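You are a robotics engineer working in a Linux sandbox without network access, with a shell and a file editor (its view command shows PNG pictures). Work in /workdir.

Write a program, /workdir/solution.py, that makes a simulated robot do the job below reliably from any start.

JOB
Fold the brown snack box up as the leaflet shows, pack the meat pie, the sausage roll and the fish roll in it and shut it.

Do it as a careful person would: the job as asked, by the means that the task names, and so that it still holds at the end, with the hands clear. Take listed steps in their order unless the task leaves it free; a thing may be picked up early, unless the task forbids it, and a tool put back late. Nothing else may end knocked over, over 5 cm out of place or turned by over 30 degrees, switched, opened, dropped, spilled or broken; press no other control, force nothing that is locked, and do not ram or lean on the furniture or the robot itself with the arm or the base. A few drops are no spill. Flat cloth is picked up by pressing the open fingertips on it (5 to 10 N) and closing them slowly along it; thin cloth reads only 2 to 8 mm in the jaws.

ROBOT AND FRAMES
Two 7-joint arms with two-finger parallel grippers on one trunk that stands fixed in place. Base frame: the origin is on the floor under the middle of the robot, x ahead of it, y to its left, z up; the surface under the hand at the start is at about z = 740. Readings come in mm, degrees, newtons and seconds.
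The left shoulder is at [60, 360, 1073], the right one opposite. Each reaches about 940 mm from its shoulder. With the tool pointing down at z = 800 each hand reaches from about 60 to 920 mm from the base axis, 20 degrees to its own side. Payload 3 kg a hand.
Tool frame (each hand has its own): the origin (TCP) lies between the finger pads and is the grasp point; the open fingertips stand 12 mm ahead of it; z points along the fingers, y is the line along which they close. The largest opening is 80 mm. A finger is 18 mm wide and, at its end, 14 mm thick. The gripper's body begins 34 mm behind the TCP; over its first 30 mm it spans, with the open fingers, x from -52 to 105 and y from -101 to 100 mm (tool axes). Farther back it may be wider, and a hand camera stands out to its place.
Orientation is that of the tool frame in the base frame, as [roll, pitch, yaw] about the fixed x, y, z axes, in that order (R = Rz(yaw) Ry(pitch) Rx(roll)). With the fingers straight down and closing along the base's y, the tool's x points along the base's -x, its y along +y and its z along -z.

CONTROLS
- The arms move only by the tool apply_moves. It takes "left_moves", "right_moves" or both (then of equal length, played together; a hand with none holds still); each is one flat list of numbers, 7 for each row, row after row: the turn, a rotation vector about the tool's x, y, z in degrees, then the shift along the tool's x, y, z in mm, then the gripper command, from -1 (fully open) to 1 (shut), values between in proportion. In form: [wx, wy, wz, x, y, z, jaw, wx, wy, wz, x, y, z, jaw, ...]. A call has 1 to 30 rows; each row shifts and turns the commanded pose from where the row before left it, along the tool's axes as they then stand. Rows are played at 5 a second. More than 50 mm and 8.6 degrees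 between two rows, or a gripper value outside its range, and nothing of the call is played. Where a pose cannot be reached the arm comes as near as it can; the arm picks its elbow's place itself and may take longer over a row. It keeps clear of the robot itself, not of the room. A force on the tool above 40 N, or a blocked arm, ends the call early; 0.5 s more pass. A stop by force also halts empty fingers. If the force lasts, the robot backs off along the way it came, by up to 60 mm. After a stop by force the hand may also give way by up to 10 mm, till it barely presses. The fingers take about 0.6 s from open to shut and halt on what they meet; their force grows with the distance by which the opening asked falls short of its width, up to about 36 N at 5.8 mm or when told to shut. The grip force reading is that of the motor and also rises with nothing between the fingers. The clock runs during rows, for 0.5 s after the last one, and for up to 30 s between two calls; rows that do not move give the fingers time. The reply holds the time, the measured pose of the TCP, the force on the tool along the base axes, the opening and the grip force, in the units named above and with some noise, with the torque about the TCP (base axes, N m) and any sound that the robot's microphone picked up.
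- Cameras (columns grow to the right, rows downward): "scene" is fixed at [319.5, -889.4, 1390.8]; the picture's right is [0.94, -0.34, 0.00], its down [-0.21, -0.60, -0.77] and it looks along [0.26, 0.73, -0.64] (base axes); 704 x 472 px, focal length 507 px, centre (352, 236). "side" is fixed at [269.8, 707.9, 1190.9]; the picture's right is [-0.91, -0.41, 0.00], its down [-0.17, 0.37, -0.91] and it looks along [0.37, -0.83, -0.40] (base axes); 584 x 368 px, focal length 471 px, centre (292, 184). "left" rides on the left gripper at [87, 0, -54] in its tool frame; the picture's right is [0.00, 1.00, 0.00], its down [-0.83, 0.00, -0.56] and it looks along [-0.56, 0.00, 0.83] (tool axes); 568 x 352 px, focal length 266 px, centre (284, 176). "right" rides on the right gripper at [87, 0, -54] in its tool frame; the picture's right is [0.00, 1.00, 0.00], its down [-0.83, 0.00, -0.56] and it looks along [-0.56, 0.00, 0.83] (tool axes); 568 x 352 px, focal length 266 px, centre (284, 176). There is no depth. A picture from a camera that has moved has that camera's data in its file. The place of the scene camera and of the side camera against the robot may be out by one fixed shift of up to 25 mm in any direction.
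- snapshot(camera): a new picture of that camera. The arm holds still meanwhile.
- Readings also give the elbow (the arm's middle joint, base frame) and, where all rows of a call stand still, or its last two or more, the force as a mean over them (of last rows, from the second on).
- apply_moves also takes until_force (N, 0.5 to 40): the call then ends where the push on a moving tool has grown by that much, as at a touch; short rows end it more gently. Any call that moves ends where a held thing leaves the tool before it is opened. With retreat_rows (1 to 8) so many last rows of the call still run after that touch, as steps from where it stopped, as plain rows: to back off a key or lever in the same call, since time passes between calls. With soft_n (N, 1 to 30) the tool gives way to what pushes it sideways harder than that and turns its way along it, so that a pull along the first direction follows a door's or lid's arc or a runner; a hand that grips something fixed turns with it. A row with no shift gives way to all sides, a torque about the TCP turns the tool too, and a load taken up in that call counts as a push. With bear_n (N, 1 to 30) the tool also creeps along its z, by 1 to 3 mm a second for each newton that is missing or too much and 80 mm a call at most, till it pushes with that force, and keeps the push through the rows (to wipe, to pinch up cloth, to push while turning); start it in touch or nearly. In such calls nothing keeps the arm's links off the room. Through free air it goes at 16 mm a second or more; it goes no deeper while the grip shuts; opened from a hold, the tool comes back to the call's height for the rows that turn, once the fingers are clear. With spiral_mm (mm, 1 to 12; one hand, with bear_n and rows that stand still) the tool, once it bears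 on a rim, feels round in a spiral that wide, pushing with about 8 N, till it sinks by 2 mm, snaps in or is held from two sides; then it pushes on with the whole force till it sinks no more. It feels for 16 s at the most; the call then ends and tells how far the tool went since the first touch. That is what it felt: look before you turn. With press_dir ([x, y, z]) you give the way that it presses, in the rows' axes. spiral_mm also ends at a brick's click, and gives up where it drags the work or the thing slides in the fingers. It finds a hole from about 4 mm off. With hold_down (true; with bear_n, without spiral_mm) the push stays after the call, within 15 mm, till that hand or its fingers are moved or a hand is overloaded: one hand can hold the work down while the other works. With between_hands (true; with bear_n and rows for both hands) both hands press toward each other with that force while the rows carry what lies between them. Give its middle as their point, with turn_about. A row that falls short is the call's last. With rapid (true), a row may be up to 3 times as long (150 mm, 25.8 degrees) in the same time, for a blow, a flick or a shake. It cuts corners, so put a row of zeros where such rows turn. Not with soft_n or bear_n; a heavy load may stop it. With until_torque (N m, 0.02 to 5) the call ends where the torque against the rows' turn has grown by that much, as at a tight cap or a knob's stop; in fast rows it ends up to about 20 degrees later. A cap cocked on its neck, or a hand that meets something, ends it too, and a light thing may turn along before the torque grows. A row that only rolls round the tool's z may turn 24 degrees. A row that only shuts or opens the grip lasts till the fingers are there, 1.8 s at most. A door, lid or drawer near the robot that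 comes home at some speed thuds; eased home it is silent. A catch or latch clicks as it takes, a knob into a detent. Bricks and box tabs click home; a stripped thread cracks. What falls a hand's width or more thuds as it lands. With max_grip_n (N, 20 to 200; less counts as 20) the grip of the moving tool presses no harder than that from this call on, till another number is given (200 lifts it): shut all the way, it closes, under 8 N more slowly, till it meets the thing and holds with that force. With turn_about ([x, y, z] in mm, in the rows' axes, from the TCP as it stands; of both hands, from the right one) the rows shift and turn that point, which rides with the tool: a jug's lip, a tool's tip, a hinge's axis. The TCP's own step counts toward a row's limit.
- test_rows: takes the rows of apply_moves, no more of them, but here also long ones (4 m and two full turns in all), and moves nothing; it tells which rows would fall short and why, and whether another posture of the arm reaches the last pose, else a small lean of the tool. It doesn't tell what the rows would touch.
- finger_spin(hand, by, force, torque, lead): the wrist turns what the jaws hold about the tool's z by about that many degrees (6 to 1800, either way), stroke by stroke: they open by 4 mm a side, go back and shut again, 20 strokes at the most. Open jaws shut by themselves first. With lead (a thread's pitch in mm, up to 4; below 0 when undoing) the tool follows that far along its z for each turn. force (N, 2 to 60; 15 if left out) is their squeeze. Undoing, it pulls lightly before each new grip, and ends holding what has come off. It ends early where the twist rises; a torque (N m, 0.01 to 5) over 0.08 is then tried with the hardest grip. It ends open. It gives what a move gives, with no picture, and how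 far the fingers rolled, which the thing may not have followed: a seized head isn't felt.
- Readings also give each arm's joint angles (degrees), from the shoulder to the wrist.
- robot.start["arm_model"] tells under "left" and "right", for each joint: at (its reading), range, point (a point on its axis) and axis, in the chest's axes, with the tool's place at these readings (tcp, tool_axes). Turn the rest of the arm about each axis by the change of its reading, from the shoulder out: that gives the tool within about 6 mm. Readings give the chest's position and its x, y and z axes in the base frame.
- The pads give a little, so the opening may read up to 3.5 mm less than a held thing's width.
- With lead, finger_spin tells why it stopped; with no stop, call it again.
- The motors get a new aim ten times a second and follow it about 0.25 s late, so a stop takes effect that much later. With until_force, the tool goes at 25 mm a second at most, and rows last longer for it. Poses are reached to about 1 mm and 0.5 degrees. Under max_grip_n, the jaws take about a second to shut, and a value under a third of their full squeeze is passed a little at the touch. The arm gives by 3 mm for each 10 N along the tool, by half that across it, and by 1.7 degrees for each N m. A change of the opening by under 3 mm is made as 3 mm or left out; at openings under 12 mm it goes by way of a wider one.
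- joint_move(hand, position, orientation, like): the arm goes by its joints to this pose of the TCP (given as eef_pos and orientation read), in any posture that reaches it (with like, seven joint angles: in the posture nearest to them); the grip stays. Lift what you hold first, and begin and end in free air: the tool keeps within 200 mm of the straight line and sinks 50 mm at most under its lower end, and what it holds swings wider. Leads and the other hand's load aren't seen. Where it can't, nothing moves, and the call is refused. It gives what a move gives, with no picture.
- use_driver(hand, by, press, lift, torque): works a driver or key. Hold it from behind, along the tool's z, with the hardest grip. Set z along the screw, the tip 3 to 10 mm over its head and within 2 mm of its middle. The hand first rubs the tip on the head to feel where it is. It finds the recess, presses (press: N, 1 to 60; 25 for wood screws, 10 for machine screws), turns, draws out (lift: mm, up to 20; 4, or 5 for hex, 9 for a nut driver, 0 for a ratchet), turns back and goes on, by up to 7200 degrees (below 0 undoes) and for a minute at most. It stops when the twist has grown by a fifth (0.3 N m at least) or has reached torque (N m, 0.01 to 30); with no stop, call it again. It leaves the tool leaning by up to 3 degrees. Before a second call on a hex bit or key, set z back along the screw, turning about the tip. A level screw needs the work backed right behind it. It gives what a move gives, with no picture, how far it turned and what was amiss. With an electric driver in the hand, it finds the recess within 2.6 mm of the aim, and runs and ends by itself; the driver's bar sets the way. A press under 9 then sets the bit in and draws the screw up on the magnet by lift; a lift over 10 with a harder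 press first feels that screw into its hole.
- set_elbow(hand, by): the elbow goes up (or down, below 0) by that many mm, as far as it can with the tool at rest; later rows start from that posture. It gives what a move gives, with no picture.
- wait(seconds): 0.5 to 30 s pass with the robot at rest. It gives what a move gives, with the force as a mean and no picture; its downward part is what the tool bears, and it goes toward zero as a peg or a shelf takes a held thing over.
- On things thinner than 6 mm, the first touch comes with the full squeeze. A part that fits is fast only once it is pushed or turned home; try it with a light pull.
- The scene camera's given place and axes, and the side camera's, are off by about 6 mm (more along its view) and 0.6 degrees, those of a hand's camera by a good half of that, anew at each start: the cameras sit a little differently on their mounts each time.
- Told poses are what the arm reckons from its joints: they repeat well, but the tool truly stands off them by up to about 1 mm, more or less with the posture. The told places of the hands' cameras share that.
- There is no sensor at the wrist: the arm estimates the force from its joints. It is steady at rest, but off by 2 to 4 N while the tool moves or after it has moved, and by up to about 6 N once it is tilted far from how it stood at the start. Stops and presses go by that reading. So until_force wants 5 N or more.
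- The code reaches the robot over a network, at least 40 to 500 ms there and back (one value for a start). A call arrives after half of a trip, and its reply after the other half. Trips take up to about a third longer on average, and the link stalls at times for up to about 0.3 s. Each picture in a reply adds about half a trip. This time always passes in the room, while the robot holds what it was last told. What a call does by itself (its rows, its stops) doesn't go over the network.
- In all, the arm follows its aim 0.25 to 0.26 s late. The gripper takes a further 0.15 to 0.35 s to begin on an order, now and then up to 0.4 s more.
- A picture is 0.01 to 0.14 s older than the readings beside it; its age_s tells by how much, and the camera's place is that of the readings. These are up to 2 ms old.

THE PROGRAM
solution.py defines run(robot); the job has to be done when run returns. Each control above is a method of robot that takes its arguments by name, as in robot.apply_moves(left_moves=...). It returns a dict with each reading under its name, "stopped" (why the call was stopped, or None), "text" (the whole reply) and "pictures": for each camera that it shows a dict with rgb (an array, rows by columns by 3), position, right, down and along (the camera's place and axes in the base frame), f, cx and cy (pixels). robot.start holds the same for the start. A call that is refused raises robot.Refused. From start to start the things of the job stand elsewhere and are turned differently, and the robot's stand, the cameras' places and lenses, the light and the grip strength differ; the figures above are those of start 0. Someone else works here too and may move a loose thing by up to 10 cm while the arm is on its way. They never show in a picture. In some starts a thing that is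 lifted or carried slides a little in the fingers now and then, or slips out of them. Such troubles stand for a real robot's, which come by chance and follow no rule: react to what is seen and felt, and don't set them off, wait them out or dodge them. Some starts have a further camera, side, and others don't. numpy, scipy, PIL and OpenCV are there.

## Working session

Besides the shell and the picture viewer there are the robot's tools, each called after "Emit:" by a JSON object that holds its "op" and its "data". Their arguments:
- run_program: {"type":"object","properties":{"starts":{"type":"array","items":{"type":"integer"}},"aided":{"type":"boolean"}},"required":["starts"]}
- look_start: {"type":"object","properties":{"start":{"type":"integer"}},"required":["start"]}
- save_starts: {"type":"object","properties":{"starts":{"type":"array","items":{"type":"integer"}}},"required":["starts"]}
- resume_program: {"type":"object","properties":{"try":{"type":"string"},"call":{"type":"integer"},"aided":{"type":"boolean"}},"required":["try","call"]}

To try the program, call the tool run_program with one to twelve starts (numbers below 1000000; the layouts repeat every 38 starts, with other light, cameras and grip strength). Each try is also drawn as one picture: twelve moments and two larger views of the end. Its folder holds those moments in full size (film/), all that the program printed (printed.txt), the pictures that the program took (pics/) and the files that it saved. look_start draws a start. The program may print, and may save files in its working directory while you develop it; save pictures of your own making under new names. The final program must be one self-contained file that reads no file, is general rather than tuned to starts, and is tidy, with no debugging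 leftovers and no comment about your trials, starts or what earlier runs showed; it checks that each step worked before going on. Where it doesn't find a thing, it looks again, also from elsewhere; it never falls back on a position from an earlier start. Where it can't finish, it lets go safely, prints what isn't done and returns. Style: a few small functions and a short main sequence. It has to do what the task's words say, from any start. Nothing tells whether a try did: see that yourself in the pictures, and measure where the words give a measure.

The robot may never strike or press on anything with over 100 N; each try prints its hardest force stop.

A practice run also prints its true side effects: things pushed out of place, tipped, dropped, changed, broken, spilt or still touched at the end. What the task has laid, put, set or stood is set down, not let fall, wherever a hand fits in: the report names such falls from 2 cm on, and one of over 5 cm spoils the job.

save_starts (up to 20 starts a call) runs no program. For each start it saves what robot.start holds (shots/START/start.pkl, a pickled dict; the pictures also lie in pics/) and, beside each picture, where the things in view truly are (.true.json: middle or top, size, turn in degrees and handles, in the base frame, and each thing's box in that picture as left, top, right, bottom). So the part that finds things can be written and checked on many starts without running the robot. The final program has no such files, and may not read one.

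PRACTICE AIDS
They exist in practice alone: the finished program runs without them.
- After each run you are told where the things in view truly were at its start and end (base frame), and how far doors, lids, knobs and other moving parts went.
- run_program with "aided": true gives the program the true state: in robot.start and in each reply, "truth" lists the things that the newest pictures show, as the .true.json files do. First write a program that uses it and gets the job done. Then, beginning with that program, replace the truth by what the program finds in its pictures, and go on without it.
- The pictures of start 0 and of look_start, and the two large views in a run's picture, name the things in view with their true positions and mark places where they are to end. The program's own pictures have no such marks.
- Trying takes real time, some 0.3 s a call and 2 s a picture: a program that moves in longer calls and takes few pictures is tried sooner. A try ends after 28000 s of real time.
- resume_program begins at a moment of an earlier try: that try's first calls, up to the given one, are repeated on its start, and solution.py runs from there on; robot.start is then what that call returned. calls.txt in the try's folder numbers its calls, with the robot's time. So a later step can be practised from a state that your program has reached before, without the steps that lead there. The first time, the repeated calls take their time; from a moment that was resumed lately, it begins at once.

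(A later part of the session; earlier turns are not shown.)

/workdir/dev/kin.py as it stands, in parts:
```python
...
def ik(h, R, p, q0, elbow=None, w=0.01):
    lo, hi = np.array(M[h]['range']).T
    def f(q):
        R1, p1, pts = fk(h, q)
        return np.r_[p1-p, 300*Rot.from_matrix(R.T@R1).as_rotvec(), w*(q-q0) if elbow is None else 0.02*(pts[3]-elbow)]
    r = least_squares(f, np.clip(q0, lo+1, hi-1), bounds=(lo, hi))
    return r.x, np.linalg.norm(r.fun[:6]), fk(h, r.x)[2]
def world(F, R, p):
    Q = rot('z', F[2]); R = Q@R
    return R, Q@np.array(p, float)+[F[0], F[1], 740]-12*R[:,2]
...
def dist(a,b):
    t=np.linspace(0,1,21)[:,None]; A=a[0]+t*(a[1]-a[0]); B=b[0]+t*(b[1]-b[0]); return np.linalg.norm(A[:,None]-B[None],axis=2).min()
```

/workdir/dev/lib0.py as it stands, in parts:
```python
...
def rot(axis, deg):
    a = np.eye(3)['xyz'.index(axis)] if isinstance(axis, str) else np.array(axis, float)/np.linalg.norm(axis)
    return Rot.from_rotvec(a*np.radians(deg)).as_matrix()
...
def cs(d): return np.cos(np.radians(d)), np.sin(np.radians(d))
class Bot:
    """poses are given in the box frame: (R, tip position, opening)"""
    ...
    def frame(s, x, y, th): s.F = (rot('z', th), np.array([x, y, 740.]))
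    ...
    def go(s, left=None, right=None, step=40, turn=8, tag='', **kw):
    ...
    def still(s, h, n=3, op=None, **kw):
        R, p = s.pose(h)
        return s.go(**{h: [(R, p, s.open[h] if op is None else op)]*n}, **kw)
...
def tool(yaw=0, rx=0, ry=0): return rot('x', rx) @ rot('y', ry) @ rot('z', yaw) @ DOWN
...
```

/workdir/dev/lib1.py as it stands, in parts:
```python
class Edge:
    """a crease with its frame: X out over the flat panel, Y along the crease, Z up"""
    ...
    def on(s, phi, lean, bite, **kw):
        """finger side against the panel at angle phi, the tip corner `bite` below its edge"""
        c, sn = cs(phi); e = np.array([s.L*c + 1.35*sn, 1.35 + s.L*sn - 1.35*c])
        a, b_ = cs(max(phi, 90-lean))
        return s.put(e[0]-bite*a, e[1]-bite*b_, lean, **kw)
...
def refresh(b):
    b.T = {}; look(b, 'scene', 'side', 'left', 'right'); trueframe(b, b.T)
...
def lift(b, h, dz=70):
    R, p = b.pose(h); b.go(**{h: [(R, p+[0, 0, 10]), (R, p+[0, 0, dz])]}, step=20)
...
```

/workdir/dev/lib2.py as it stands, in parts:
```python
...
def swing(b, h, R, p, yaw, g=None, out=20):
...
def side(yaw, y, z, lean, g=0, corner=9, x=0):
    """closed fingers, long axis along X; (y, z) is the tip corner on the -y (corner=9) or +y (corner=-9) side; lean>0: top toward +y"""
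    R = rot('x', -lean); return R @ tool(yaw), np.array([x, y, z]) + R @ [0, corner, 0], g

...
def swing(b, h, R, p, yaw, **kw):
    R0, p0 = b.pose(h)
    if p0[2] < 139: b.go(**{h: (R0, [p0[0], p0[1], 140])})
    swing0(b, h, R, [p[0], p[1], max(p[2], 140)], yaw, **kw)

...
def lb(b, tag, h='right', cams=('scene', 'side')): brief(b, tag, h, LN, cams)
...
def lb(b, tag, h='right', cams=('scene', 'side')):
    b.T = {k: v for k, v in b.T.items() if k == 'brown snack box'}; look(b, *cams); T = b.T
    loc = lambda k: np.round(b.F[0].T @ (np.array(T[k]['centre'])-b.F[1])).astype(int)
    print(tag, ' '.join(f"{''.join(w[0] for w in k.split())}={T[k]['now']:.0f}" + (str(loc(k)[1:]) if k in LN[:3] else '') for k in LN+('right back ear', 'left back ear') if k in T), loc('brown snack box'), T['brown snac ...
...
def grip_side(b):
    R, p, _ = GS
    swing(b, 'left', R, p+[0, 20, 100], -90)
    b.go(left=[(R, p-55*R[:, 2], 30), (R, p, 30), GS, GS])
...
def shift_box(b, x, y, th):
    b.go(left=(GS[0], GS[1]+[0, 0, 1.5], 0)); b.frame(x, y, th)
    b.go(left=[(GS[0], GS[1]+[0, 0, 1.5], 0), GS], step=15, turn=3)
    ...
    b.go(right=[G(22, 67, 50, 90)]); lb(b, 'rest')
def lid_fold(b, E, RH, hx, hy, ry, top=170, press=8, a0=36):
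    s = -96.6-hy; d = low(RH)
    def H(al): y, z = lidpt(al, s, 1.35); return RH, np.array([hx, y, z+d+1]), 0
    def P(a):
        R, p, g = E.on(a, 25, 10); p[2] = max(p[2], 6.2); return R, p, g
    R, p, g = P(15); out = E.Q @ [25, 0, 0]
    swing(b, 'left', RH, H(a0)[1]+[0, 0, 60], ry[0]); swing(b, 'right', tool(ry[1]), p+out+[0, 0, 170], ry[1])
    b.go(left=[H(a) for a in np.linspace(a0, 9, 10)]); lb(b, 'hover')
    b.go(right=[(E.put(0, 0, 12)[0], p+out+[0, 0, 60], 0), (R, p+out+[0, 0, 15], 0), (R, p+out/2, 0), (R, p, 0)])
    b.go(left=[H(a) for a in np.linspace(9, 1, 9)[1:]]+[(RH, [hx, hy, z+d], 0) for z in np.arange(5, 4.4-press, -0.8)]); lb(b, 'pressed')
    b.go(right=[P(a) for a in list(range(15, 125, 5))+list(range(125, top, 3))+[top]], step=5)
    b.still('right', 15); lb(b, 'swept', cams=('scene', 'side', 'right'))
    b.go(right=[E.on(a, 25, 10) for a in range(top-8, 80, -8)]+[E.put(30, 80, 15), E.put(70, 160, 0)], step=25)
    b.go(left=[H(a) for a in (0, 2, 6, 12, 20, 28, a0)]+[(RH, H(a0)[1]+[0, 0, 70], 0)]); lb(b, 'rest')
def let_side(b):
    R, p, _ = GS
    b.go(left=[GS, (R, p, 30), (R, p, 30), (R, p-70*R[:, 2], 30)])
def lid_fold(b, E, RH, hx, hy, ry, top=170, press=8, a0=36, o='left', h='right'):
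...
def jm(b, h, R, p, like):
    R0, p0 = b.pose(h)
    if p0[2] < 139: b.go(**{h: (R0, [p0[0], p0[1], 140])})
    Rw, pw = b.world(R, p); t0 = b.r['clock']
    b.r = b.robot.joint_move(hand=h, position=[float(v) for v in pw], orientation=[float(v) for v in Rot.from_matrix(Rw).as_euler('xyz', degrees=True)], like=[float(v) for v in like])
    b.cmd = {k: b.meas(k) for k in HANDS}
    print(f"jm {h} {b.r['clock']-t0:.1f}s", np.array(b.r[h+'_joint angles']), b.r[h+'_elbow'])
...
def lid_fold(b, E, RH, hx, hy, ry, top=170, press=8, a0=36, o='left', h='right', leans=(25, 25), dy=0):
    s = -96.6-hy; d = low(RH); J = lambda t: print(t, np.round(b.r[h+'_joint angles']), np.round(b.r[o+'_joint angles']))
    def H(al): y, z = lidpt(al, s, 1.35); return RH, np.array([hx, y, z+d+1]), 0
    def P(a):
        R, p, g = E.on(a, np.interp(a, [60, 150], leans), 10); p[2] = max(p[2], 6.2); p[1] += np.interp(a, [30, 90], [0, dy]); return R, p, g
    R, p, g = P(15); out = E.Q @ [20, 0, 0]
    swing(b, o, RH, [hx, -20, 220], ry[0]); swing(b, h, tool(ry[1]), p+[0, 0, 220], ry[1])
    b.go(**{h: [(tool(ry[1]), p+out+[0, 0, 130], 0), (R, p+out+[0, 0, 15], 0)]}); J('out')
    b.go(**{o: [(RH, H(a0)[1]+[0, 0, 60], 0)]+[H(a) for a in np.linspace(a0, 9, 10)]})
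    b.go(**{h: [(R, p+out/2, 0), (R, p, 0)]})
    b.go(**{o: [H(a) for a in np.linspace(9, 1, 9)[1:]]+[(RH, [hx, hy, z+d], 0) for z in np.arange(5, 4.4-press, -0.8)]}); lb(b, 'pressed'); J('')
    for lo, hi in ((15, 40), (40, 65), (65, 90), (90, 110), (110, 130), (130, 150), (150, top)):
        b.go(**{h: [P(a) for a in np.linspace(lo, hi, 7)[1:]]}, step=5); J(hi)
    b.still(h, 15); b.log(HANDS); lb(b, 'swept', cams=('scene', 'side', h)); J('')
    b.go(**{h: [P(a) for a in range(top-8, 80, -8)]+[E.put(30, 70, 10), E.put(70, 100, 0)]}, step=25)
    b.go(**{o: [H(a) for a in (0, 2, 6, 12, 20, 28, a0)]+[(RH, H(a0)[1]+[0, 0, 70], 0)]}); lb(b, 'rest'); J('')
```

View /workdir/dev/t.png

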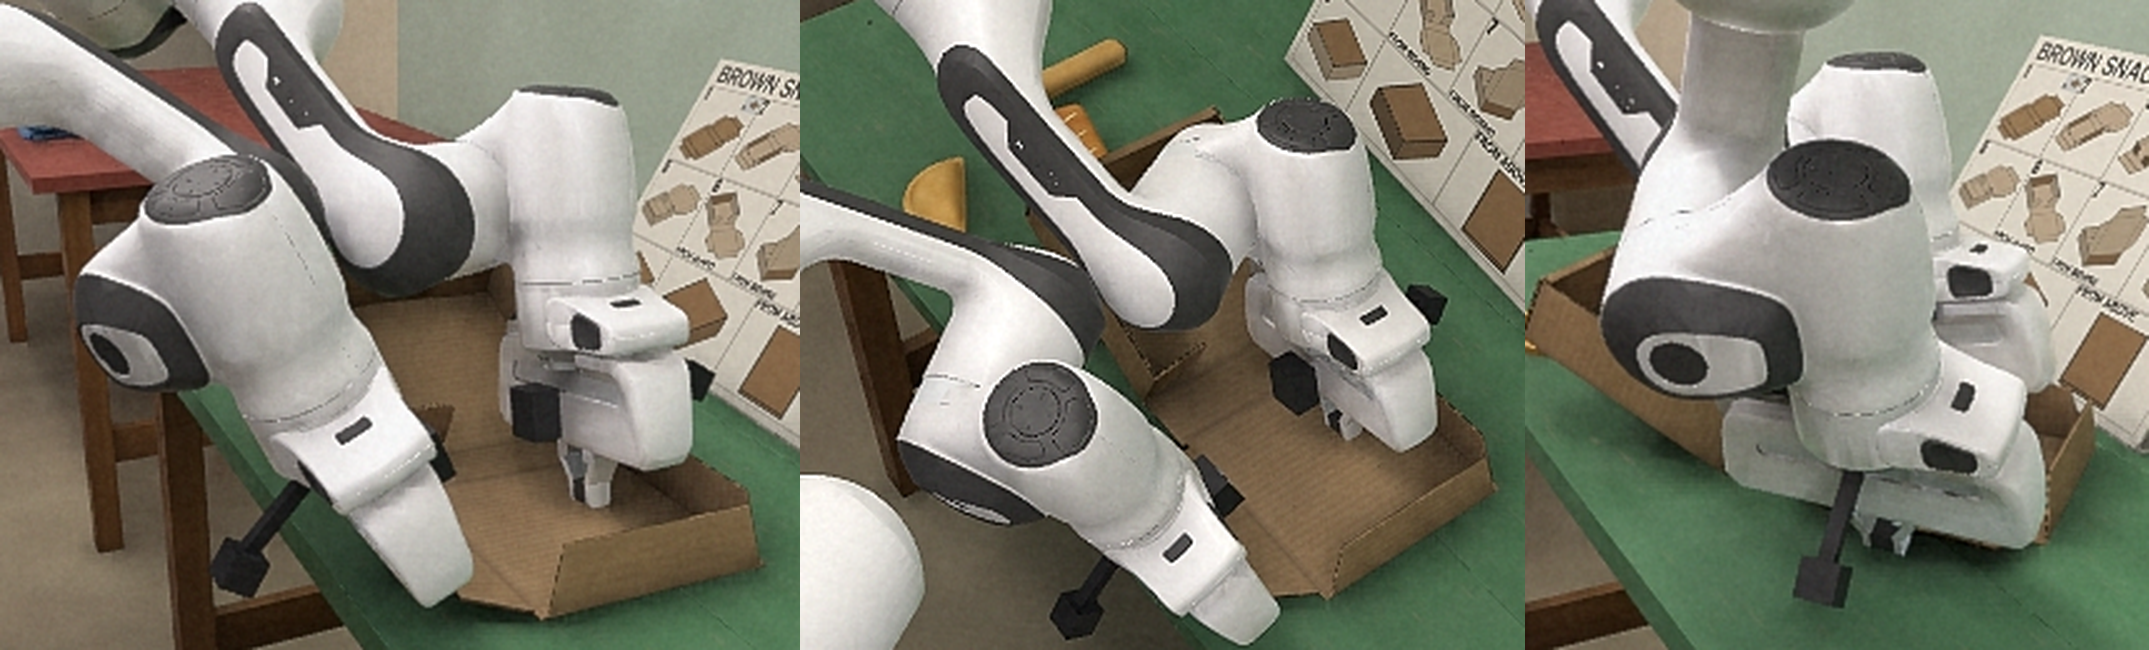

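```bash
cd /workdir; cat >> dev/kin.py <<'E'
def axes(h,q):
    m = M[h]; R = np.eye(3); out=[]
    for i in range(7):
        out.append(R@np.array(m['axis'][i])); R = R@rot(m['axis'][i], q[i]-m['at'][i])
    return out
skel0 = skel
def skel(h,q):
    S_=skel0(h,q); w=S_['l6'][0]; a=axes(h,q)[5]*(-1 if h=='left' else 1); e=S_['fore'][0]
    S_['bulge']=(w+80*a, w+80*a+0.45*(e-w)); return S_
def near(A,B,n=4): return sorted((round(dist(A[i],B[j])),'L'+i,'R'+j) for i in A for j in B if i in ('bulge','fore','l6') or j in ('bulge','fore','l6'))[:n]
E
cat > /tmp/a.py <<'E'
exec(open('/workdir/dev/kin.py').read())
L=[21.3, 68.0, 28.3, 68.2, -35.4, 39.6, -85.8]
print('067@110',near(skel('left',L),skel('right',[-19.8, 34.5, 35.2, 138.4, 37.8, -11.5, -70.1])))
for q in ([-21,35,33,136,37,-7,-87],[-19,36,31,134,37,-7,-86],[-17,39,30,130,36,-8,-86]): print('069',near(skel('left',L),skel('right',q)))
def case(tag,F,Lp,Rp,qL,qR):
    ql,e,_=ik('left',*world(F,*Lp),np.array(qL,float)); qr,e2,_=ik('right',*world(F,*Rp),np.array(qR,float))
    print(tag,ql.round(),qr.round(),near(skel('left',ql),skel('right',qr)))
RH=tool(180,rx=-12)
case('064 stop',(600,15,0),(RH,[25,-212,5]),(tool(0,ry=-11),[-112.7,-260,29]),[36,46,4,80,10,46,-140],[26,24,-12,154,-14,-8,30])
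case('060 end',(559,-10,0),(RH,[20,-215,5]),(tool(0,ry=-25),[-63.6,-255,9]),[36,46,12,80,0,46,-135],[-69.6,63,63.9,146.2,-126.7,50.5,91.8])
case('060 top',(559,-10,0),(RH,[20,-215,5]),(tool(0,ry=-25),[-85,-255,30]),[36,46,12,80,0,46,-135],[-69.6,63,63.9,146.2,-126.7,50.5,91.8])
case('far wing',(559,-10,0),(tool(0,rx=-12),[-25,-215,5]),(tool(180,ry=25),[63,-250,9]),[36,46,12,80,0,46,40],[0,30,10,115,0,70,-170])
case('near side',(495,-108,0),(RH,[30,35,5]),(tool(0,ry=-25),[-60,-35,12]),[36,30,12,110,0,46,-135],[30,24,0,154,0,-8,30])
for F in ((497,0,38),(490,0,45),(480,-10,50)):
  for qR in ([-20,35,35,138,37,-11,-70],[-15,34,10,140,-22,-15,-17]):
    for qL in (L,[37,62,7,71,-5,35,-102]):
      case(str(F),F,(RH,[25,-220,5]),(tool(0,ry=-24),[-63,-242,9]),qL,qR)
E
python /tmp/a.py
```

```text
067@110 [(112, 'Lbulge', 'Rbulge'), (151, 'Lbulge', 'Rhand'), (161, 'Ll6', 'Rblk'), (167, 'Ll6', 'Rbulge')]
069 [(127, 'Lbulge', 'Rbulge'), (162, 'Ll6', 'Rbulge'), (162, 'Ll7', 'Rbulge'), (175, 'Ll6', 'Rblk')]
069 [(124, 'Lbulge', 'Rbulge'), (153, 'Ll6', 'Rbulge'), (153, 'Ll7', 'Rbulge'), (176, 'Ll6', 'Rblk')]
069 [(112, 'Lbulge', 'Rbulge'), (135, 'Ll6', 'Rbulge'), (135, 'Ll7', 'Rbulge'), (166, 'Lfore', 'Rbulge')]
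064 stop [  40.   67.    4.   62.    7.   44. -143.] [ 24.  21. -10. 152. -14.  -4.  29.] [(100, 'Lbulge', 'Rl7'), (105, 'Lbulge', 'Rl6'), (122, 'Lbulge', 'Rhand'), (133, 'Lbulge', 'Rblk')]
060 end [  40.   64.   11.   68.   -1.   40. -135.] [ -70.   63.   64.  146. -127.   50.   92.] [(107, 'Lbulge', 'Rl7'), (108, 'Lbulge', 'Rl6'), (141, 'Lbulge', 'Rhand'), (153, 'Lbulge', 'Rblk')]
060 top [  40.   64.   11.   68.   -1.   40. -135.] [ -74.   60.   68.  151. -125.   50.   92.] [(113, 'Lbulge', 'Rl7'), (121, 'Lbulge', 'Rl6'), (122, 'Lbulge', 'Rhand'), (134, 'Lbulge', 'Rblk')]
far wing [42. 58. 10. 80. -0. 34. 47.] [   2.   45.    8.   97.   -2.   62. -170.] [(85, 'Ll6', 'Rbulge'), (85, 'Ll7', 'Rbulge'), (135, 'Ll6', 'Rfore'), (135, 'Ll7', 'Rfore')]
near side [  28.   43.   14.  112.    1.   19. -143.] [ 59.  31. -16. 155.  24. -25.  23.] [(122, 'Lbulge', 'Rl7'), (123, 'Lbulge', 'Rl6'), (144, 'Lbulge', 'Rhand'), (160, 'Lbulge', 'Rblk')]
(497, 0, 38) [ 21.  68.  28.  68. -35.  40. -86.] [-15.  39.  31. 133.  38. -12. -69.] [(85, 'Lbulge', 'Rbulge'), (141, 'Ll6', 'Rbulge'), (144, 'Ll7', 'Rbulge'), (152, 'Lfore', 'Rbulge')]
(497, 0, 38) [  37.   63.    6.   70.   -4.   35. -100.] [-15.  39.  31. 133.  38. -12. -69.] [(56, 'Lbulge', 'Rbulge'), (125, 'Lbulge', 'Rfore'), (125, 'Lbulge', 'Rl6'), (129, 'Ll6', 'Rbulge')]
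(497, 0, 38) [ 21.  68.  28.  68. -35.  40. -86.] [-11.  37.  17. 135. -21. -12. -15.] [(157, 'Lbulge', 'Rhand'), (161, 'Ll6', 'Rblk'), (173, 'Lbulge', 'Rbulge'), (179, 'Ll6', 'Rl7')]
(497, 0, 38) [  37.   63.    6.   70.   -4.   35. -100.] [-11.  37.  17. 135. -21. -12. -15.] [(145, 'Lbulge', 'Rhand'), (148, 'Lbulge', 'Rbulge'), (157, 'Lbulge', 'Rl7'), (161, 'Ll6', 'Rblk')]
(490, 0, 45) [ 21.  66.  26.  71. -35.  38. -79.] [-12.  39.  28. 129.  33.  -6. -71.] [(97, 'Lbulge', 'Rbulge'), (140, 'Ll6', 'Rbulge'), (141, 'Ll7', 'Rbulge'), (159, 'Lfore', 'Rbulge')]
(490, 0, 45) [ 37.  62.   4.  72.  -3.  34. -94.] [-12.  39.  28. 129.  33.  -6. -71.] [(66, 'Lbulge', 'Rbulge'), (132, 'Ll6', 'Rbulge'), (133, 'Lbulge', 'Rfore'), (133, 'Lbulge', 'Rl6')]
(490, 0, 45) [ 21.  66.  26.  71. -35.  38. -79.] [-16.  41.  23. 130. -25.  -6. -21.] [(161, 'Ll6', 'Rblk'), (163, 'Lbulge', 'Rhand'), (175, 'Lbulge', 'Rbulge'), (179, 'Ll6', 'Rl7')]
(490, 0, 45) [ 37.  62.   4.  72.  -3.  34. -94.] [-16.  41.  23. 130. -25.  -6. -21.] [(146, 'Lbulge', 'Rbulge'), (149, 'Lbulge', 'Rhand'), (161, 'Ll6', 'Rblk'), (167, 'Lbulge', 'Rl7')]
(480, -10, 50) [ 21.  65.  25.  72. -34.  38. -74.] [-12.  40.  27. 127.  30.  -2. -73.] [(106, 'Lbulge', 'Rbulge'), (136, 'Ll6', 'Rbulge'), (136, 'Ll7', 'Rbulge'), (161, 'Ll6', 'Rblk')]
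(480, -10, 50) [ 38.  61.   2.  73.  -2.  33. -90.] [-12.  40.  27. 127.  30.  -2. -73.] [(75, 'Lbulge', 'Rbulge'), (132, 'Ll6', 'Rbulge'), (136, 'Ll7', 'Rbulge'), (139, 'Lbulge', 'Rfore')]
(480, -10, 50) [ 21.  65.  25.  72. -34.  38. -74.] [-21.  43.  27. 128. -26.  -2. -27.] [(161, 'Ll6', 'Rblk'), (169, 'Lbulge', 'Rhand'), (174, 'Lbulge', 'Rbulge'), (179, 'Ll6', 'Rl7')]
(480, -10, 50) [ 38.  61.   2.  73.  -2.  33. -90.] [-21.  43.  27. 128. -26.  -2. -27.] [(144, 'Lbulge', 'Rbulge'), (153, 'Lbulge', 'Rhand'), (161, 'Ll6', 'Rblk'), (176, 'Lbulge', 'Rl7')]
```

```bash
cd /workdir; cat > /tmp/a.py <<'E'
exec(open('/workdir/dev/kin.py').read())
RH=tool(180,rx=-12)
for F in ((497,0,38),(520,0,25),(550,0,15),(600,15,0)):
  ql,e,_=ik('left',*world(F,RH,[25,-220,5]),np.array([30,64,15,70,-15,38,-135.+F[2]])); A=skel('left',ql); print(F,ql.round())
  for qR in ([-15,34,10,140,-22,-15,-17],[-45,45,35,140,-70,10,30],[-75,63,64,146,-115,50,60]):
    for p in ([-150,-242,130],[-150,-242,6],[-90,-242,30],[-63,-242,9]):
      qr,e2,P=ik('right',*world(F,tool(0,ry=-24),p),np.array(qR,float))
      print('   ',p,qr.round(),round(e2),P[3].round(),near(A,skel('right',qr),2))
E
python /tmp/a.py
```

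```text
(497, 0, 38) [ 31.  64.  14.  70. -15.  36. -95.]
    [-150, -242, 130] [-66.  18.  65. 154. -25.  -0. -18.] 0 [ 181. -449. 1363.] [(142, 'Lbulge', 'Rhand'), (171, 'Lbulge', 'Rblk')]
    [-150, -242, 6] [-17.  33.  14. 148. -26. -20. -18.] 0 [ 296. -409. 1293.] [(190, 'Lbulge', 'Rhand'), (200, 'Lbulge', 'Rblk')]
    [-90, -242, 30] [-16.  32.  19. 141. -23. -12. -15.] 0 [ 294. -398. 1298.] [(141, 'Lbulge', 'Rhand'), (163, 'Ll6', 'Rblk')]
    [-63, -242, 9] [-11.  37.  17. 135. -21. -12. -15.] 0 [ 315. -384. 1276.] [(149, 'Lbulge', 'Rhand'), (157, 'Lbulge', 'Rbulge')]
    [-150, -242, 130] [-75.  29.  68. 149. -67.   9.  14.] 0 [ 180. -517. 1333.] [(142, 'Lbulge', 'Rhand'), (171, 'Lbulge', 'Rblk')]
    [-150, -242, 6] [ -57.   50.   46.  134. -113.   13.   48.] 0 [ 260. -562. 1233.] [(190, 'Lbulge', 'Rhand'), (200, 'Lbulge', 'Rblk')]
    [-90, -242, 30] [-42.  43.  39. 129. -96.   6.  42.] 0 [ 290. -496. 1260.] [(141, 'Lbulge', 'Rhand'), (163, 'Ll6', 'Rblk')]
    [-63, -242, 9] [-38.  48.  37. 123. -96.   8.  43.] 0 [ 312. -491. 1235.] [(149, 'Lbulge', 'Rhand'), (161, 'Ll6', 'Rblk')]
    [-150, -242, 130] [-89.  68.  81. 147. -94.  45.  23.] 0 [ 148. -656. 1179.] [(142, 'Lbulge', 'Rhand'), (171, 'Lbulge', 'Rblk')]
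    [-150, -242, 6] [ -75.   68.   60.  138. -113.   33.   34.] 0 [ 211. -639. 1150.] [(190, 'Lbulge', 'Rhand'), (200, 'Lbulge', 'Rblk')]
    [-90, -242, 30] [ -69.   72.   65.  132. -107.   38.   32.] 0 [ 243. -622. 1138.] [(141, 'Lbulge', 'Rhand'), (163, 'Ll6', 'Rblk')]
    [-63, -242, 9] [ -63.   75.   63.  126. -108.   38.   32.] 0 [ 267. -609. 1117.] [(149, 'Lbulge', 'Rhand'), (161, 'Ll6', 'Rblk')]
(520, 0, 25) [  33.   67.   16.   65.  -14.   39. -107.]
    [-150, -242, 130] [-65.   7.  62. 161. -41.  -8.  13.] 0 [ 160. -400. 1381.] [(118, 'Lbulge', 'Rhand'), (145, 'Lbulge', 'Rblk')]
    [-150, -242, 6] [ -5.  31.   9. 156.  -9. -30. -14.] 0 [ 293. -367. 1301.] [(176, 'Lbulge', 'Rhand'), (181, 'Lbulge', 'Rblk')]
    [-90, -242, 30] [ -3.  28.  10. 149. -10. -20. -10.] 0 [ 282. -356. 1312.] [(128, 'Lbulge', 'Rhand'), (151, 'Lbulge', 'Rl7')]
    [-63, -242, 9] [  0.  34.   8. 143.  -9. -19. -10.] 0 [ 303. -347. 1290.] [(140, 'Lbulge', 'Rhand'), (143, 'Lbulge', 'Rl7')]
    [-150, -242, 130] [-62.   9.  56. 157. -68.  -6.  35.] 0 [ 166. -415. 1377.] [(118, 'Lbulge', 'Rhand'), (145, 'Lbulge', 'Rblk')]
    [-150, -242, 6] [ -67.   53.   55.  143. -126.   26.   69.] 0 [ 230. -593. 1226.] [(176, 'Lbulge', 'Rhand'), (181, 'Lbulge', 'Rblk')]
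    [-90, -242, 30] [ -55.   46.   51.  135. -114.   19.   67.] 0 [ 265. -538. 1255.] [(128, 'Lbulge', 'Rhand'), (151, 'Lbulge', 'Rl7')]
    [-63, -242, 9] [ -49.   50.   48.  130. -114.   20.   67.] 0 [ 289. -531. 1231.] [(140, 'Lbulge', 'Rhand'), (143, 'Lbulge', 'Rl7')]
    [-150, -242, 130] [ -94.   64.   84.  154. -102.   45.   44.] 0 [ 124. -652. 1205.] [(118, 'Lbulge', 'Rhand'), (145, 'Lbulge', 'Rblk')]
    [-150, -242, 6] [ -79.   68.   61.  146. -125.   39.   56.] 0 [ 190. -648. 1157.] [(176, 'Lbulge', 'Rhand'), (181, 'Lbulge', 'Rblk')]
    [-90, -242, 30] [ -72.   69.   65.  139. -116.   41.   53.] 0 [ 225. -630. 1155.] [(128, 'Lbulge', 'Rhand'), (151, 'Lbulge', 'Rl7')]
    [-63, -242, 9] [ -67.   72.   63.  133. -117.   42.   53.] 0 [ 249. -619. 1133.] [(140, 'Lbulge', 'Rhand'), (143, 'Lbulge', 'Rl7')]
(550, 0, 15) [  34.   70.   17.   59.  -13.   43. -118.]
    [-150, -242, 130] [ -9.  -0.  15. 167. -19. -11.  11.] 0 [ 141. -351. 1389.] [(101, 'Lbulge', 'Rhand'), (122, 'Lbulge', 'Rblk')]
    [-150, -242, 6] [  7.  30.   4. 159.   0. -33.  -5.] 2 [ 288. -326. 1304.] [(166, 'Lbulge', 'Rblk'), (167, 'Lbulge', 'Rhand')]
    [-90, -242, 30] [  6.  27.   6. 152.   4. -23.  -7.] 0 [ 275. -328. 1316.] [(121, 'Lbulge', 'Rhand'), (131, 'Lbulge', 'Rl7')]
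    [-63, -242, 9] [  8.  33.   5. 146.   3. -22.  -7.] 0 [ 297. -321. 1294.] [(122, 'Lbulge', 'Rl7'), (125, 'Lbulge', 'Rl6')]
    [-150, -242, 130] [-48.   5.  44. 153. -97.  -5.  79.] 0 [ 160. -386. 1383.] [(101, 'Lbulge', 'Rhand'), (122, 'Lbulge', 'Rblk')]
    [-150, -242, 6] [ -68.   53.   58.  147. -130.   33.   84.] 0 [ 229. -592. 1229.] [(167, 'Lbulge', 'Rblk'), (168, 'Lbulge', 'Rhand')]
    [-90, -242, 30] [ -57.   46.   54.  139. -118.   25.   82.] 0 [ 258. -541. 1260.] [(121, 'Lbulge', 'Rhand'), (131, 'Lbulge', 'Rl7')]
    [-63, -242, 9] [ -52.   50.   51.  133. -118.   26.   81.] 0 [ 281. -536. 1236.] [(122, 'Lbulge', 'Rl7'), (125, 'Lbulge', 'Rl6')]
    [-150, -242, 130] [ -94.   63.   86.  158. -106.   50.   60.] 0 [ 124. -649. 1210.] [(101, 'Lbulge', 'Rhand'), (122, 'Lbulge', 'Rblk')]
    [-150, -242, 6] [ -79.   69.   63.  150. -130.   47.   71.] 0 [ 189. -650. 1152.] [(167, 'Lbulge', 'Rblk'), (168, 'Lbulge', 'Rhand')]
    [-90, -242, 30] [ -73.   69.   67.  142. -120.   47.   67.] 0 [ 221. -631. 1157.] [(121, 'Lbulge', 'Rhand'), (131, 'Lbulge', 'Rl7')]
    [-63, -242, 9] [ -68.   72.   64.  136. -121.   47.   66.] 0 [ 244. -623. 1136.] [(122, 'Lbulge', 'Rl7'), (125, 'Lbulge', 'Rl6')]
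(600, 15, 0) [  32.   70.   19.   58.  -11.   45. -135.]
    [-150, -242, 130] [ -9.   9.  48. 152.  95. -21. -63.] 0 [ 174. -316. 1376.] [(77, 'Lbulge', 'Rhand'), (90, 'Lbulge', 'Rbulge')]
    [-150, -242, 6] [ 25.  31.   4. 158.  25. -33.   4.] 0 [ 269. -258. 1302.] [(151, 'Lbulge', 'Rblk'), (156, 'Lbulge', 'Rl7')]
    [-90, -242, 30] [ 25.  27.   1. 151.  28. -23.  -3.] 0 [ 257. -266. 1316.] [(104, 'Lbulge', 'Rl7'), (113, 'Lbulge', 'Rl6')]
    [-63, -242, 9] [ 25.  33.  -1. 145.  24. -22.  -0.] 0 [ 279. -261. 1294.] [(93, 'Lbulge', 'Rl7'), (94, 'Lbulge', 'Rl6')]
    [-150, -242, 130] [-36.  -1.  44. 157. -86.   3.  94.] 0 [ 137. -345. 1390.] [(77, 'Lbulge', 'Rhand'), (91, 'Lbulge', 'Rblk')]
    [-150, -242, 6] [ -56.   48.   59.  149. -126.   42.  109.] 0 [ 265. -540. 1252.] [(151, 'Lbulge', 'Rblk'), (156, 'Lbulge', 'Rl7')]
    [-90, -242, 30] [ -49.   41.   55.  141. -116.   32.  103.] 0 [ 271. -501. 1279.] [(104, 'Lbulge', 'Rl7'), (113, 'Lbulge', 'Rl6')]
    [-63, -242, 9] [ -46.   47.   51.  135. -117.   33.  101.] 0 [ 291. -504. 1253.] [(93, 'Lbulge', 'Rl7'), (94, 'Lbulge', 'Rl6')]
    [-150, -242, 130] [ -83.   63.   90.  159. -106.   60.   86.] 0 [ 174. -630. 1216.] [(77, 'Lbulge', 'Rhand'), (91, 'Lbulge', 'Rblk')]
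    [-150, -242, 6] [ -71.   72.   66.  153. -130.   61.   93.] 0 [ 231. -630. 1140.] [(151, 'Lbulge', 'Rblk'), (156, 'Lbulge', 'Rl7')]
    [-90, -242, 30] [ -68.   70.   70.  145. -122.   58.   88.] 0 [ 246. -615. 1155.] [(104, 'Lbulge', 'Rl7'), (113, 'Lbulge', 'Rl6')]
    [-63, -242, 9] [ -65.   73.   67.  139. -123.   57.   86.] 0 [ 262. -609. 1135.] [(93, 'Lbulge', 'Rl7'), (94, 'Lbulge', 'Rl6')]
```

```bash
cd /workdir; python - <<'E'
s=open('dev/lib2.py').read()
i=s.rindex('def lid_fold')
t=s[i:]
t=t.replace("dy=0):","dy=0, like=None):").replace("swing(b, h, tool(ry[1]), p+[0, 0, 220], ry[1])","(jm(b, h, tool(ry[1]), p+[0, 0, 220], like) if like else swing(b, h, tool(ry[1]), p+[0, 0, 220], ry[1]))")
t=t.replace("((15, 40), (40, 65), (65, 90), (90, 110), (110, 130), (130, 150), (150, top))","((15, 90), (90, top))").replace("np.linspace(lo, hi, 7)","np.linspace(lo, hi, 21)")
open('dev/lib2.py','w').write(s[:i]+t)
E
cat > dev/e24.py <<'E'
def run(robot):
    b = Bot(robot); b.frame(497, 0, 38)
    lid_fold(b, Edge(-87.1, -238, 180, 0, 43), tool(180, rx=-12), 25, -220, (-180, 0), leans=(25, 25), press=12, like=[-80,65,85,140,-80,60,15])
    refresh(b)
E
cat dev/lib0.py dev/lib1.py dev/lib2.py dev/e24.py > solution.py
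```

```text
(no output)
```

Emit:
{"op": "resume_program", "data": {"try": "065_start18", "call": 309, "aided": true}}

```text
start 18: the program ran to its end; ended at 531 s after 23 calls; force stops 0; side effects: none; picture: runs/070_start18/film.png
truly, at the start (base frame, mm): brown snack box middle [546.0, -108.0, 741.0], turned 180.0 degrees; meat pie middle [449.0, 214.0, 753.0], turned 61.0 degrees; brown snack box inside top [546.0, -110.0, 743.0], turned 180.0 degrees; sausage roll middle [597.0, 192.0, 753.0], turned 77.0 degrees; fish roll middle [654.0, 291.0, 752.0], turned 3.0 degrees; brown snack box right side middle [428.0, -107.0, 741.0], turned to 0.0 degrees (shut 90.0, open 0.0); brown snack box front wall middle [547.0, 15.0, 741.0], turned to -0.0 degrees (shut 90.0, open 0.0); brown snack box right front ear middle [429.0, 15.0, 741.0], turned to -0.0 degrees (shut 90.0, open 0.0); brown snack box back wall middle [545.0, -231.0, 741.0], turned to -0.0 degrees (shut 90.0, open 0.0); brown snack box inner wall middle [547.0, 75.0, 741.0], turned to -0.0 degrees (shut 90.0, open 0.0); brown snack box wall top middle [547.0, 45.0, 741.0], turned to -0.0 degrees (shut 90.0, open 0.0); brown snack box left side middle [664.0, -109.0, 741.0], turned to 0.0 degrees (shut 90.0, open 0.0); brown snack box right back ear middle [427.0, -230.0, 741.0], turned to 0.0 degrees (shut 90.0, open 0.0); brown snack box left front ear middle [665.0, 14.0, 741.0], turned to -0.0 degrees (shut 90.0, open 0.0); brown snack box left back ear middle [663.0, -231.0, 741.0], turned to 0.0 degrees (shut 90.0, open 0.0); brown snack box lid middle [544.0, -349.0, 741.0], turned to 0.0 degrees (shut 90.0, open 0.0)
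truly, at the end (base frame, mm): brown snack box middle [499.0, 2.0, 741.0], turned -142.0 degrees; meat pie middle [449.0, 214.0, 753.0], turned 61.0 degrees; brown snack box inside top [500.0, 0.0, 743.0], turned -142.0 degrees; sausage roll middle [597.0, 192.0, 753.0], turned 77.0 degrees; fish roll middle [654.0, 291.0, 752.0], turned 3.0 degrees; brown snack box right lid wing middle [572.0, -229.0, 817.0], turned to 92.6 degrees (shut 90.0, open 0.0); brown snack box left lid wing middle [707.0, -122.0, 817.0], turned to 93.2 degrees (shut 90.0, open 0.0); brown snack box lid middle [642.0, -179.0, 797.0], turned to -2.1 degrees (shut 90.0, open 0.0); brown snack box lid flap middle [688.0, -237.0, 850.0], turned to 96.7 degrees (shut 90.0, open 0.0); brown snack box back wall middle [574.0, -93.0, 752.0], turned to 23.7 degrees (shut 90.0, open 0.0); brown snack box left back ear middle [604.0, -30.0, 768.0], turned to 96.1 degrees (shut 90.0, open 0.0); brown snack box right back ear middle [505.0, -107.0, 768.0], turned to 98.1 degrees (shut 90.0, open 0.0); brown snack box left side middle [571.0, 59.0, 768.0], turned to 89.8 degrees (shut 90.0, open 0.0); brown snack box right side middle [427.0, -55.0, 768.0], turned to 90.1 degrees (shut 90.0, open 0.0); leaflet middle [912.0, -32.0, 873.0], turned -97.0 degrees; brown snack box wall top middle [441.0, 75.0, 795.0], turned to 85.2 degrees (shut 90.0, open 0.0)
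truly, parts that move: brown snack box right side turns from 90 (shut) to 0 (open) degrees: 0 at the start, 0 to 90.1 on the way, 90.1 at the end; brown snack box front wall turns from 90 (shut) to 0 (open) degrees: -0 at the start, -0 to 89.5 on the way, 89.5 at the end; brown snack box right front ear turns from 90 (shut) to 0 (open) degrees: -0 at the start, -0 to 89.6 on the way, 89.6 at the end; brown snack box back wall turns from 90 (shut) to 0 (open) degrees: -0 at the start, -0 to 23.7 on the way, 23.7 at the end; brown snack box inner wall turns from 90 (shut) to 0 (open) degrees: -0 at the start, -0 to 94.1 on the way, 94 at the end; brown snack box wall top turns from 90 (shut) to 0 (open) degrees: -0 at the start, -0 to 85.2 on the way, 85.2 at the end; brown snack box left side turns from 90 (shut) to 0 (open) degrees: 0 at the start, 0 to 89.8 on the way, 89.8 at the end; brown snack box right back ear turns from 90 (shut) to 0 (open) degrees: 0 at the start, 0 to 98.4 on the way, 98.1 at the end
swing left 3.9s [-13.7  14.8  51.2 125.6 -14.3  34.3 -95.6] [202.1, 329.0, 1365.1] [-0.2  0.   0.1] clock: 492.5
jm right 5.0s [-77.7  55.9  97.4 132.  -59.3  73.   13.8] [194.0, -592.0, 1259.0]
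out [ -78.   70.   62.  140. -114.   35.   32.] [-14.  15.  51. 126. -14.  34. -96.]
pressed bw=24[-124    2] l=0[-242    2] lf=98[-331   24] rlw=16 llw=93 rbe=98 lbe=96 [ 3 -9 41] 24 L [-1.  4. 18.] R [-3. -4. -6.]
 [ -74.   73.   61.  136. -115.   36.   34.] [ 22.  68.  28.  68. -35.  40. -85.]
90 [ -70.   73.   65.  134. -109.   38.   32.] [ 22.  68.  28.  68. -36.  40. -86.]
170 [ -64.   76.   63.  127. -110.   38.   33.] [ 22.  68.  28.  68. -36.  40. -86.]
[523.2]  L p[  28.3 -221.5    4.8] e[ 3.3 -1.5  8.9] F[ 4.4 -0.7 14.4] op 0.0 20.7 R p[ -61.3 -236.8   11. ] e[1.7 1.2 4.8] F[-1.6 -0.1  8.2] op 0.0 20.7
swept bw=24[-124    1] l=0[-243    1] lf=98[-331   23] rlw=161 llw=93 rbe=98 lbe=96 [ 4 -9 40] 24 L [ 4.  2. 14.] R [-1. -1.  8.]
 [ -64.   76.   63.  127. -110.   38.   33.] [ 22.  68.  28.  68. -36.  40. -86.]
rest bw=24[-121   12] l=-2[-230   57] lf=97[-304  110] rlw=93 llw=93 rbe=98 lbe=96 [3 0 1] 0 L [ 1. -1.  1.] R [-0.  1. -1.]
 [-76.  58.  80. 139. -74.  60.  18.] [ 14.  48.  34.  83. -31.  45. -86.]
frame [499.    1.9] 38.3
```

```bash
cd /workdir; cat >> dev/lib2.py <<'E'
def lidface(a4, a5, s, m=0):
    """point on the lid's outer face (m further out), s from its hinge"""
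    c, sn = cs(a4); C, S = cs(a4+a5)
    return np.array([-96.6-53*c - s*C - (1.35+m)*S, 1.35+53*sn + s*S - (1.35+m)*C])
def close(b, sx=1, s=150):
    R = tool(-90, rx=-35); p = np.array([91.5*sx, 58, 34.])
    swing(b, 'left', tool(-90, rx=-12), [p[0], 100, 180], -90)
    b.go(left=[(R, p-60*R[:, 2], 30), (R, p, 30), (R, p, 0), (R, p, 0)]+[(R, p-[0, 0, z], 0) for z in (1, 2, 3)])
    E = Edge(0, -96.6, -90, -90, 236)
    def P(a): return E.on(a, np.interp(a, [25, 70], [55, 20]), 30)
    R1, p1, g = P(17)
    swing(b, 'right', tool(-90, rx=30), p1+[0, -60, 150], -90)
    b.go(right=[(R1, p1+[0, -60, 40], 0), (R1, p1+[0, -50, 0], 0), P(17)])
    b.go(right=[P(a) for a in np.linspace(17, 90, 25)[1:]]); lb(b, 'up', cams=('scene', 'side', 'right'))
    def Q(a5, s=s, m=0): y, z = lidface(90, a5, s, m); return side(-90, y, z, -20, corner=-9)
    b.go(right=[Q(a) for a in np.linspace(0, 40, 14)]); lb(b, '40', cams=('scene', 'side', 'right'))
    b.go(left=[(R, p, 0), (R, p, 24), (R, p, 24), (R, p-50*R[:, 2], 24), (R, p-50*R[:, 2]+[0, 120, 30], 24)]); lb(b, 'free', cams=('scene', 'side', 'right', 'left'))
    for lo, hi in ((40, 65), (65, 73), (73, 79), (79, 85), (85, 91)):
        b.go(right=[Q(a) for a in np.linspace(lo, hi, int((hi-lo)/1.5)+1)[1:]]); lb(b, str(hi), cams=('scene', 'side', 'left'))
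    b.still('right', 15)
    b.go(right=[Q(91, m=m) for m in (3, 6, 10, 20, 40, 80, 120)]); lb(b, 'off', cams=('scene', 'side', 'left'))
    b.still('right', 25); lb(b, 'later', cams=('scene', 'side', 'left'))
E
cat > dev/e26.py <<'E'
def run(robot):
    b = Bot(robot); b.frame(499, 2, 38.3); b.strict = True
    lift(b, 'left', 60); lift(b, 'right', 130); b.go(left=(tool(180), [-60, 60, 230], 0), right=(tool(0), [-250, -400, 230], 0))
    grip_side(b); shift_box(b, 510, -30, 0); let_side(b); lift(b, 'left', 60); refresh(b)
    close(b)
E
cat dev/lib0.py dev/lib1.py dev/lib2.py dev/e26.py > solution.py; tail -8 runs/070_start18/calls.txt
```

```text
325 527.4 s apply_moves
326 529.8 s apply_moves
327 529.9 s snapshot
328 530.0 s snapshot
329 530.2 s snapshot
330 530.4 s snapshot
331 530.5 s snapshot
332 530.7 s snapshot
```

Emit:
{"op": "resume_program", "data": {"try": "070_start18", "call": 328, "aided": true}}

```text
start 18: the program ran to its end; ended at 571 s after 22 calls; force stops 0; side effects: snack box lid is still touched; snack box left side is still touched; picture: runs/071_start18/film.png
truly, at the start (base frame, mm): brown snack box middle [546.0, -108.0, 741.0], turned 180.0 degrees; meat pie middle [449.0, 214.0, 753.0], turned 61.0 degrees; brown snack box inside top [546.0, -110.0, 743.0], turned 180.0 degrees; sausage roll middle [597.0, 192.0, 753.0], turned 77.0 degrees; fish roll middle [654.0, 291.0, 752.0], turned 3.0 degrees; brown snack box right side middle [428.0, -107.0, 741.0], turned to 0.0 degrees (shut 90.0, open 0.0); brown snack box front wall middle [547.0, 15.0, 741.0], turned to -0.0 degrees (shut 90.0, open 0.0); brown snack box right front ear middle [429.0, 15.0, 741.0], turned to -0.0 degrees (shut 90.0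, open 0.0); brown snack box back wall middle [545.0, -231.0, 741.0], turned to -0.0 degrees (shut 90.0, open 0.0); brown snack box inner wall middle [547.0, 75.0, 741.0], turned to -0.0 degrees (shut 90.0, open 0.0); brown snack box wall top middle [547.0, 45.0, 741.0], turned to -0.0 degrees (shut 90.0, open 0.0); brown snack box left side middle [664.0, -109.0, 741.0], turned to 0.0 degrees (shut 90.0, open 0.0); brown snack box right back ear middle [427.0, -230.0, 741.0], turned to 0.0 degrees (shut 90.0, open 0.0); brown snack box left front ear middle [665.0, 14.0, 741.0], turned to -0.0 degrees (shut 90.0, open 0.0); brown snack box left back ear middle [663.0, -231.0, 741.0], turned to 0.0 degrees (shut 90.0, open 0.0); brown snack box lid middle [544.0, -349.0, 741.0], turned to 0.0 degrees (shut 90.0, open 0.0)
truly, at the end (base frame, mm): brown snack box middle [510.0, -29.0, 741.0], turned 180.0 degrees; meat pie middle [449.0, 214.0, 753.0], turned 61.0 degrees; brown snack box inside top [510.0, -31.0, 743.0], turned 180.0 degrees; brown snack box lid flap middle [510.0, -1.0, 927.0], turned to 96.7 degrees (shut 90.0, open 0.0); brown snack box lid middle [510.0, -71.0, 869.0], turned to 35.5 degrees (shut 90.0, open 0.0); brown snack box left side middle [601.0, -30.0, 768.0], turned to 89.7 degrees (shut 90.0, open 0.0); brown snack box inner wall middle [510.0, 60.0, 769.0], turned to 93.9 degrees (shut 90.0, open 0.0); brown snack box wall top middle [510.0, 64.0, 795.0], turned to 85.3 degrees (shut 90.0, open 0.0); brown snack box front wall middle [510.0, 67.0, 768.0], turned to 89.5 degrees (shut 90.0, open 0.0); brown snack box right lid wing middle [423.0, -52.0, 859.0], turned to 92.4 degrees (shut 90.0, open 0.0); brown snack box left lid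 wing middle [595.0, -53.0, 859.0], turned to 93.1 degrees (shut 90.0, open 0.0); brown snack box left back ear middle [572.0, -120.0, 768.0], turned to 96.1 degrees (shut 90.0, open 0.0); brown snack box back wall middle [509.0, -126.0, 768.0], turned to 90.7 degrees (shut 90.0, open 0.0); brown snack box right back ear middle [447.0, -118.0, 768.0], turned to 98.1 degrees (shut 90.0, open 0.0); brown snack box right side middle [418.0, -29.0, 768.0], turned to 90.0 degrees (shut 90.0, open 0.0); leaflet middle [912.0, -32.0, 873.0], turned -97.0 degrees
truly, parts that move: brown snack box right side turns from 90 (shut) to 0 (open) degrees: 0 at the start, 0 to 90.1 on the way, 90 at the end; brown snack box front wall turns from 90 (shut) to 0 (open) degrees: -0 at the start, -0 to 89.5 on the way, 89.5 at the end; brown snack box right front ear turns from 90 (shut) to 0 (open) degrees: -0 at the start, -0 to 89.6 on the way, 89.6 at the end; brown snack box back wall turns from 90 (shut) to 0 (open) degrees: -0 at the start, -0 to 90.7 on the way, 90.7 at the end; brown snack box inner wall turns from 90 (shut) to 0 (open) degrees: -0 at the start, -0 to 94.1 on the way, 93.9 at the end; brown snack box wall top turns from 90 (shut) to 0 (open) degrees: -0 at the start, -0 to 85.3 on the way, 85.3 at the end; brown snack box left side turns from 90 (shut) to 0 (open) degrees: 0 at the start, 0 to 89.8 on the way, 89.7 at the end; brown snack box right back ear turns from 90 (shut) to 0 (open) degrees: 0 at the start, 0 to 98.4 on the way, 98.1 at the end
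swing left 3.0s [ 58.7   4.4 -10.1 149.    5.9  14.5  -8.4] [126.9, 276.9, 1382.0] [ 0.2  0.1 -0. ] clock: 538.7
frame [509.8 -29.8] 0.0
swing left 2.4s [ 28.7  18.8  -2.7 116.6  18.1  40.7 -77.3] [219.7, 277.1, 1346.1] [0.5 0.4 0.1] clock: 551.4
swing right 4.1s [-15.   -0.4   1.  139.8  36.6  54.7  50.9] [137.9, -379.0, 1389.9] [-0.8 -0.6  0.1] clock: 559.1
up bw=85[-99  28] l=7[-97 146] lf=97[-72 234] rlw=92 llw=93 rbe=98 lbe=96 [0 0 2] 0 L [0. 0. 6.] R [ 1. -2. -0.]
[570.5]  L p[91.6 57.8 34.1] e[ 0.1  0.1 -0.1] F[0.1 0.5 6.4] op 2.7 25.8 R p[ -0.7 -18.  172.6] e[-0.7 -8.3  5.6] F[ 0.3 -1.3  0.4] op 0.0 20.7 right hand out of reach, approached as far as the arm can: row 13 (row 13: the arm would meet the other arm; short by 3.0 mm and 0.0 degrees)
```

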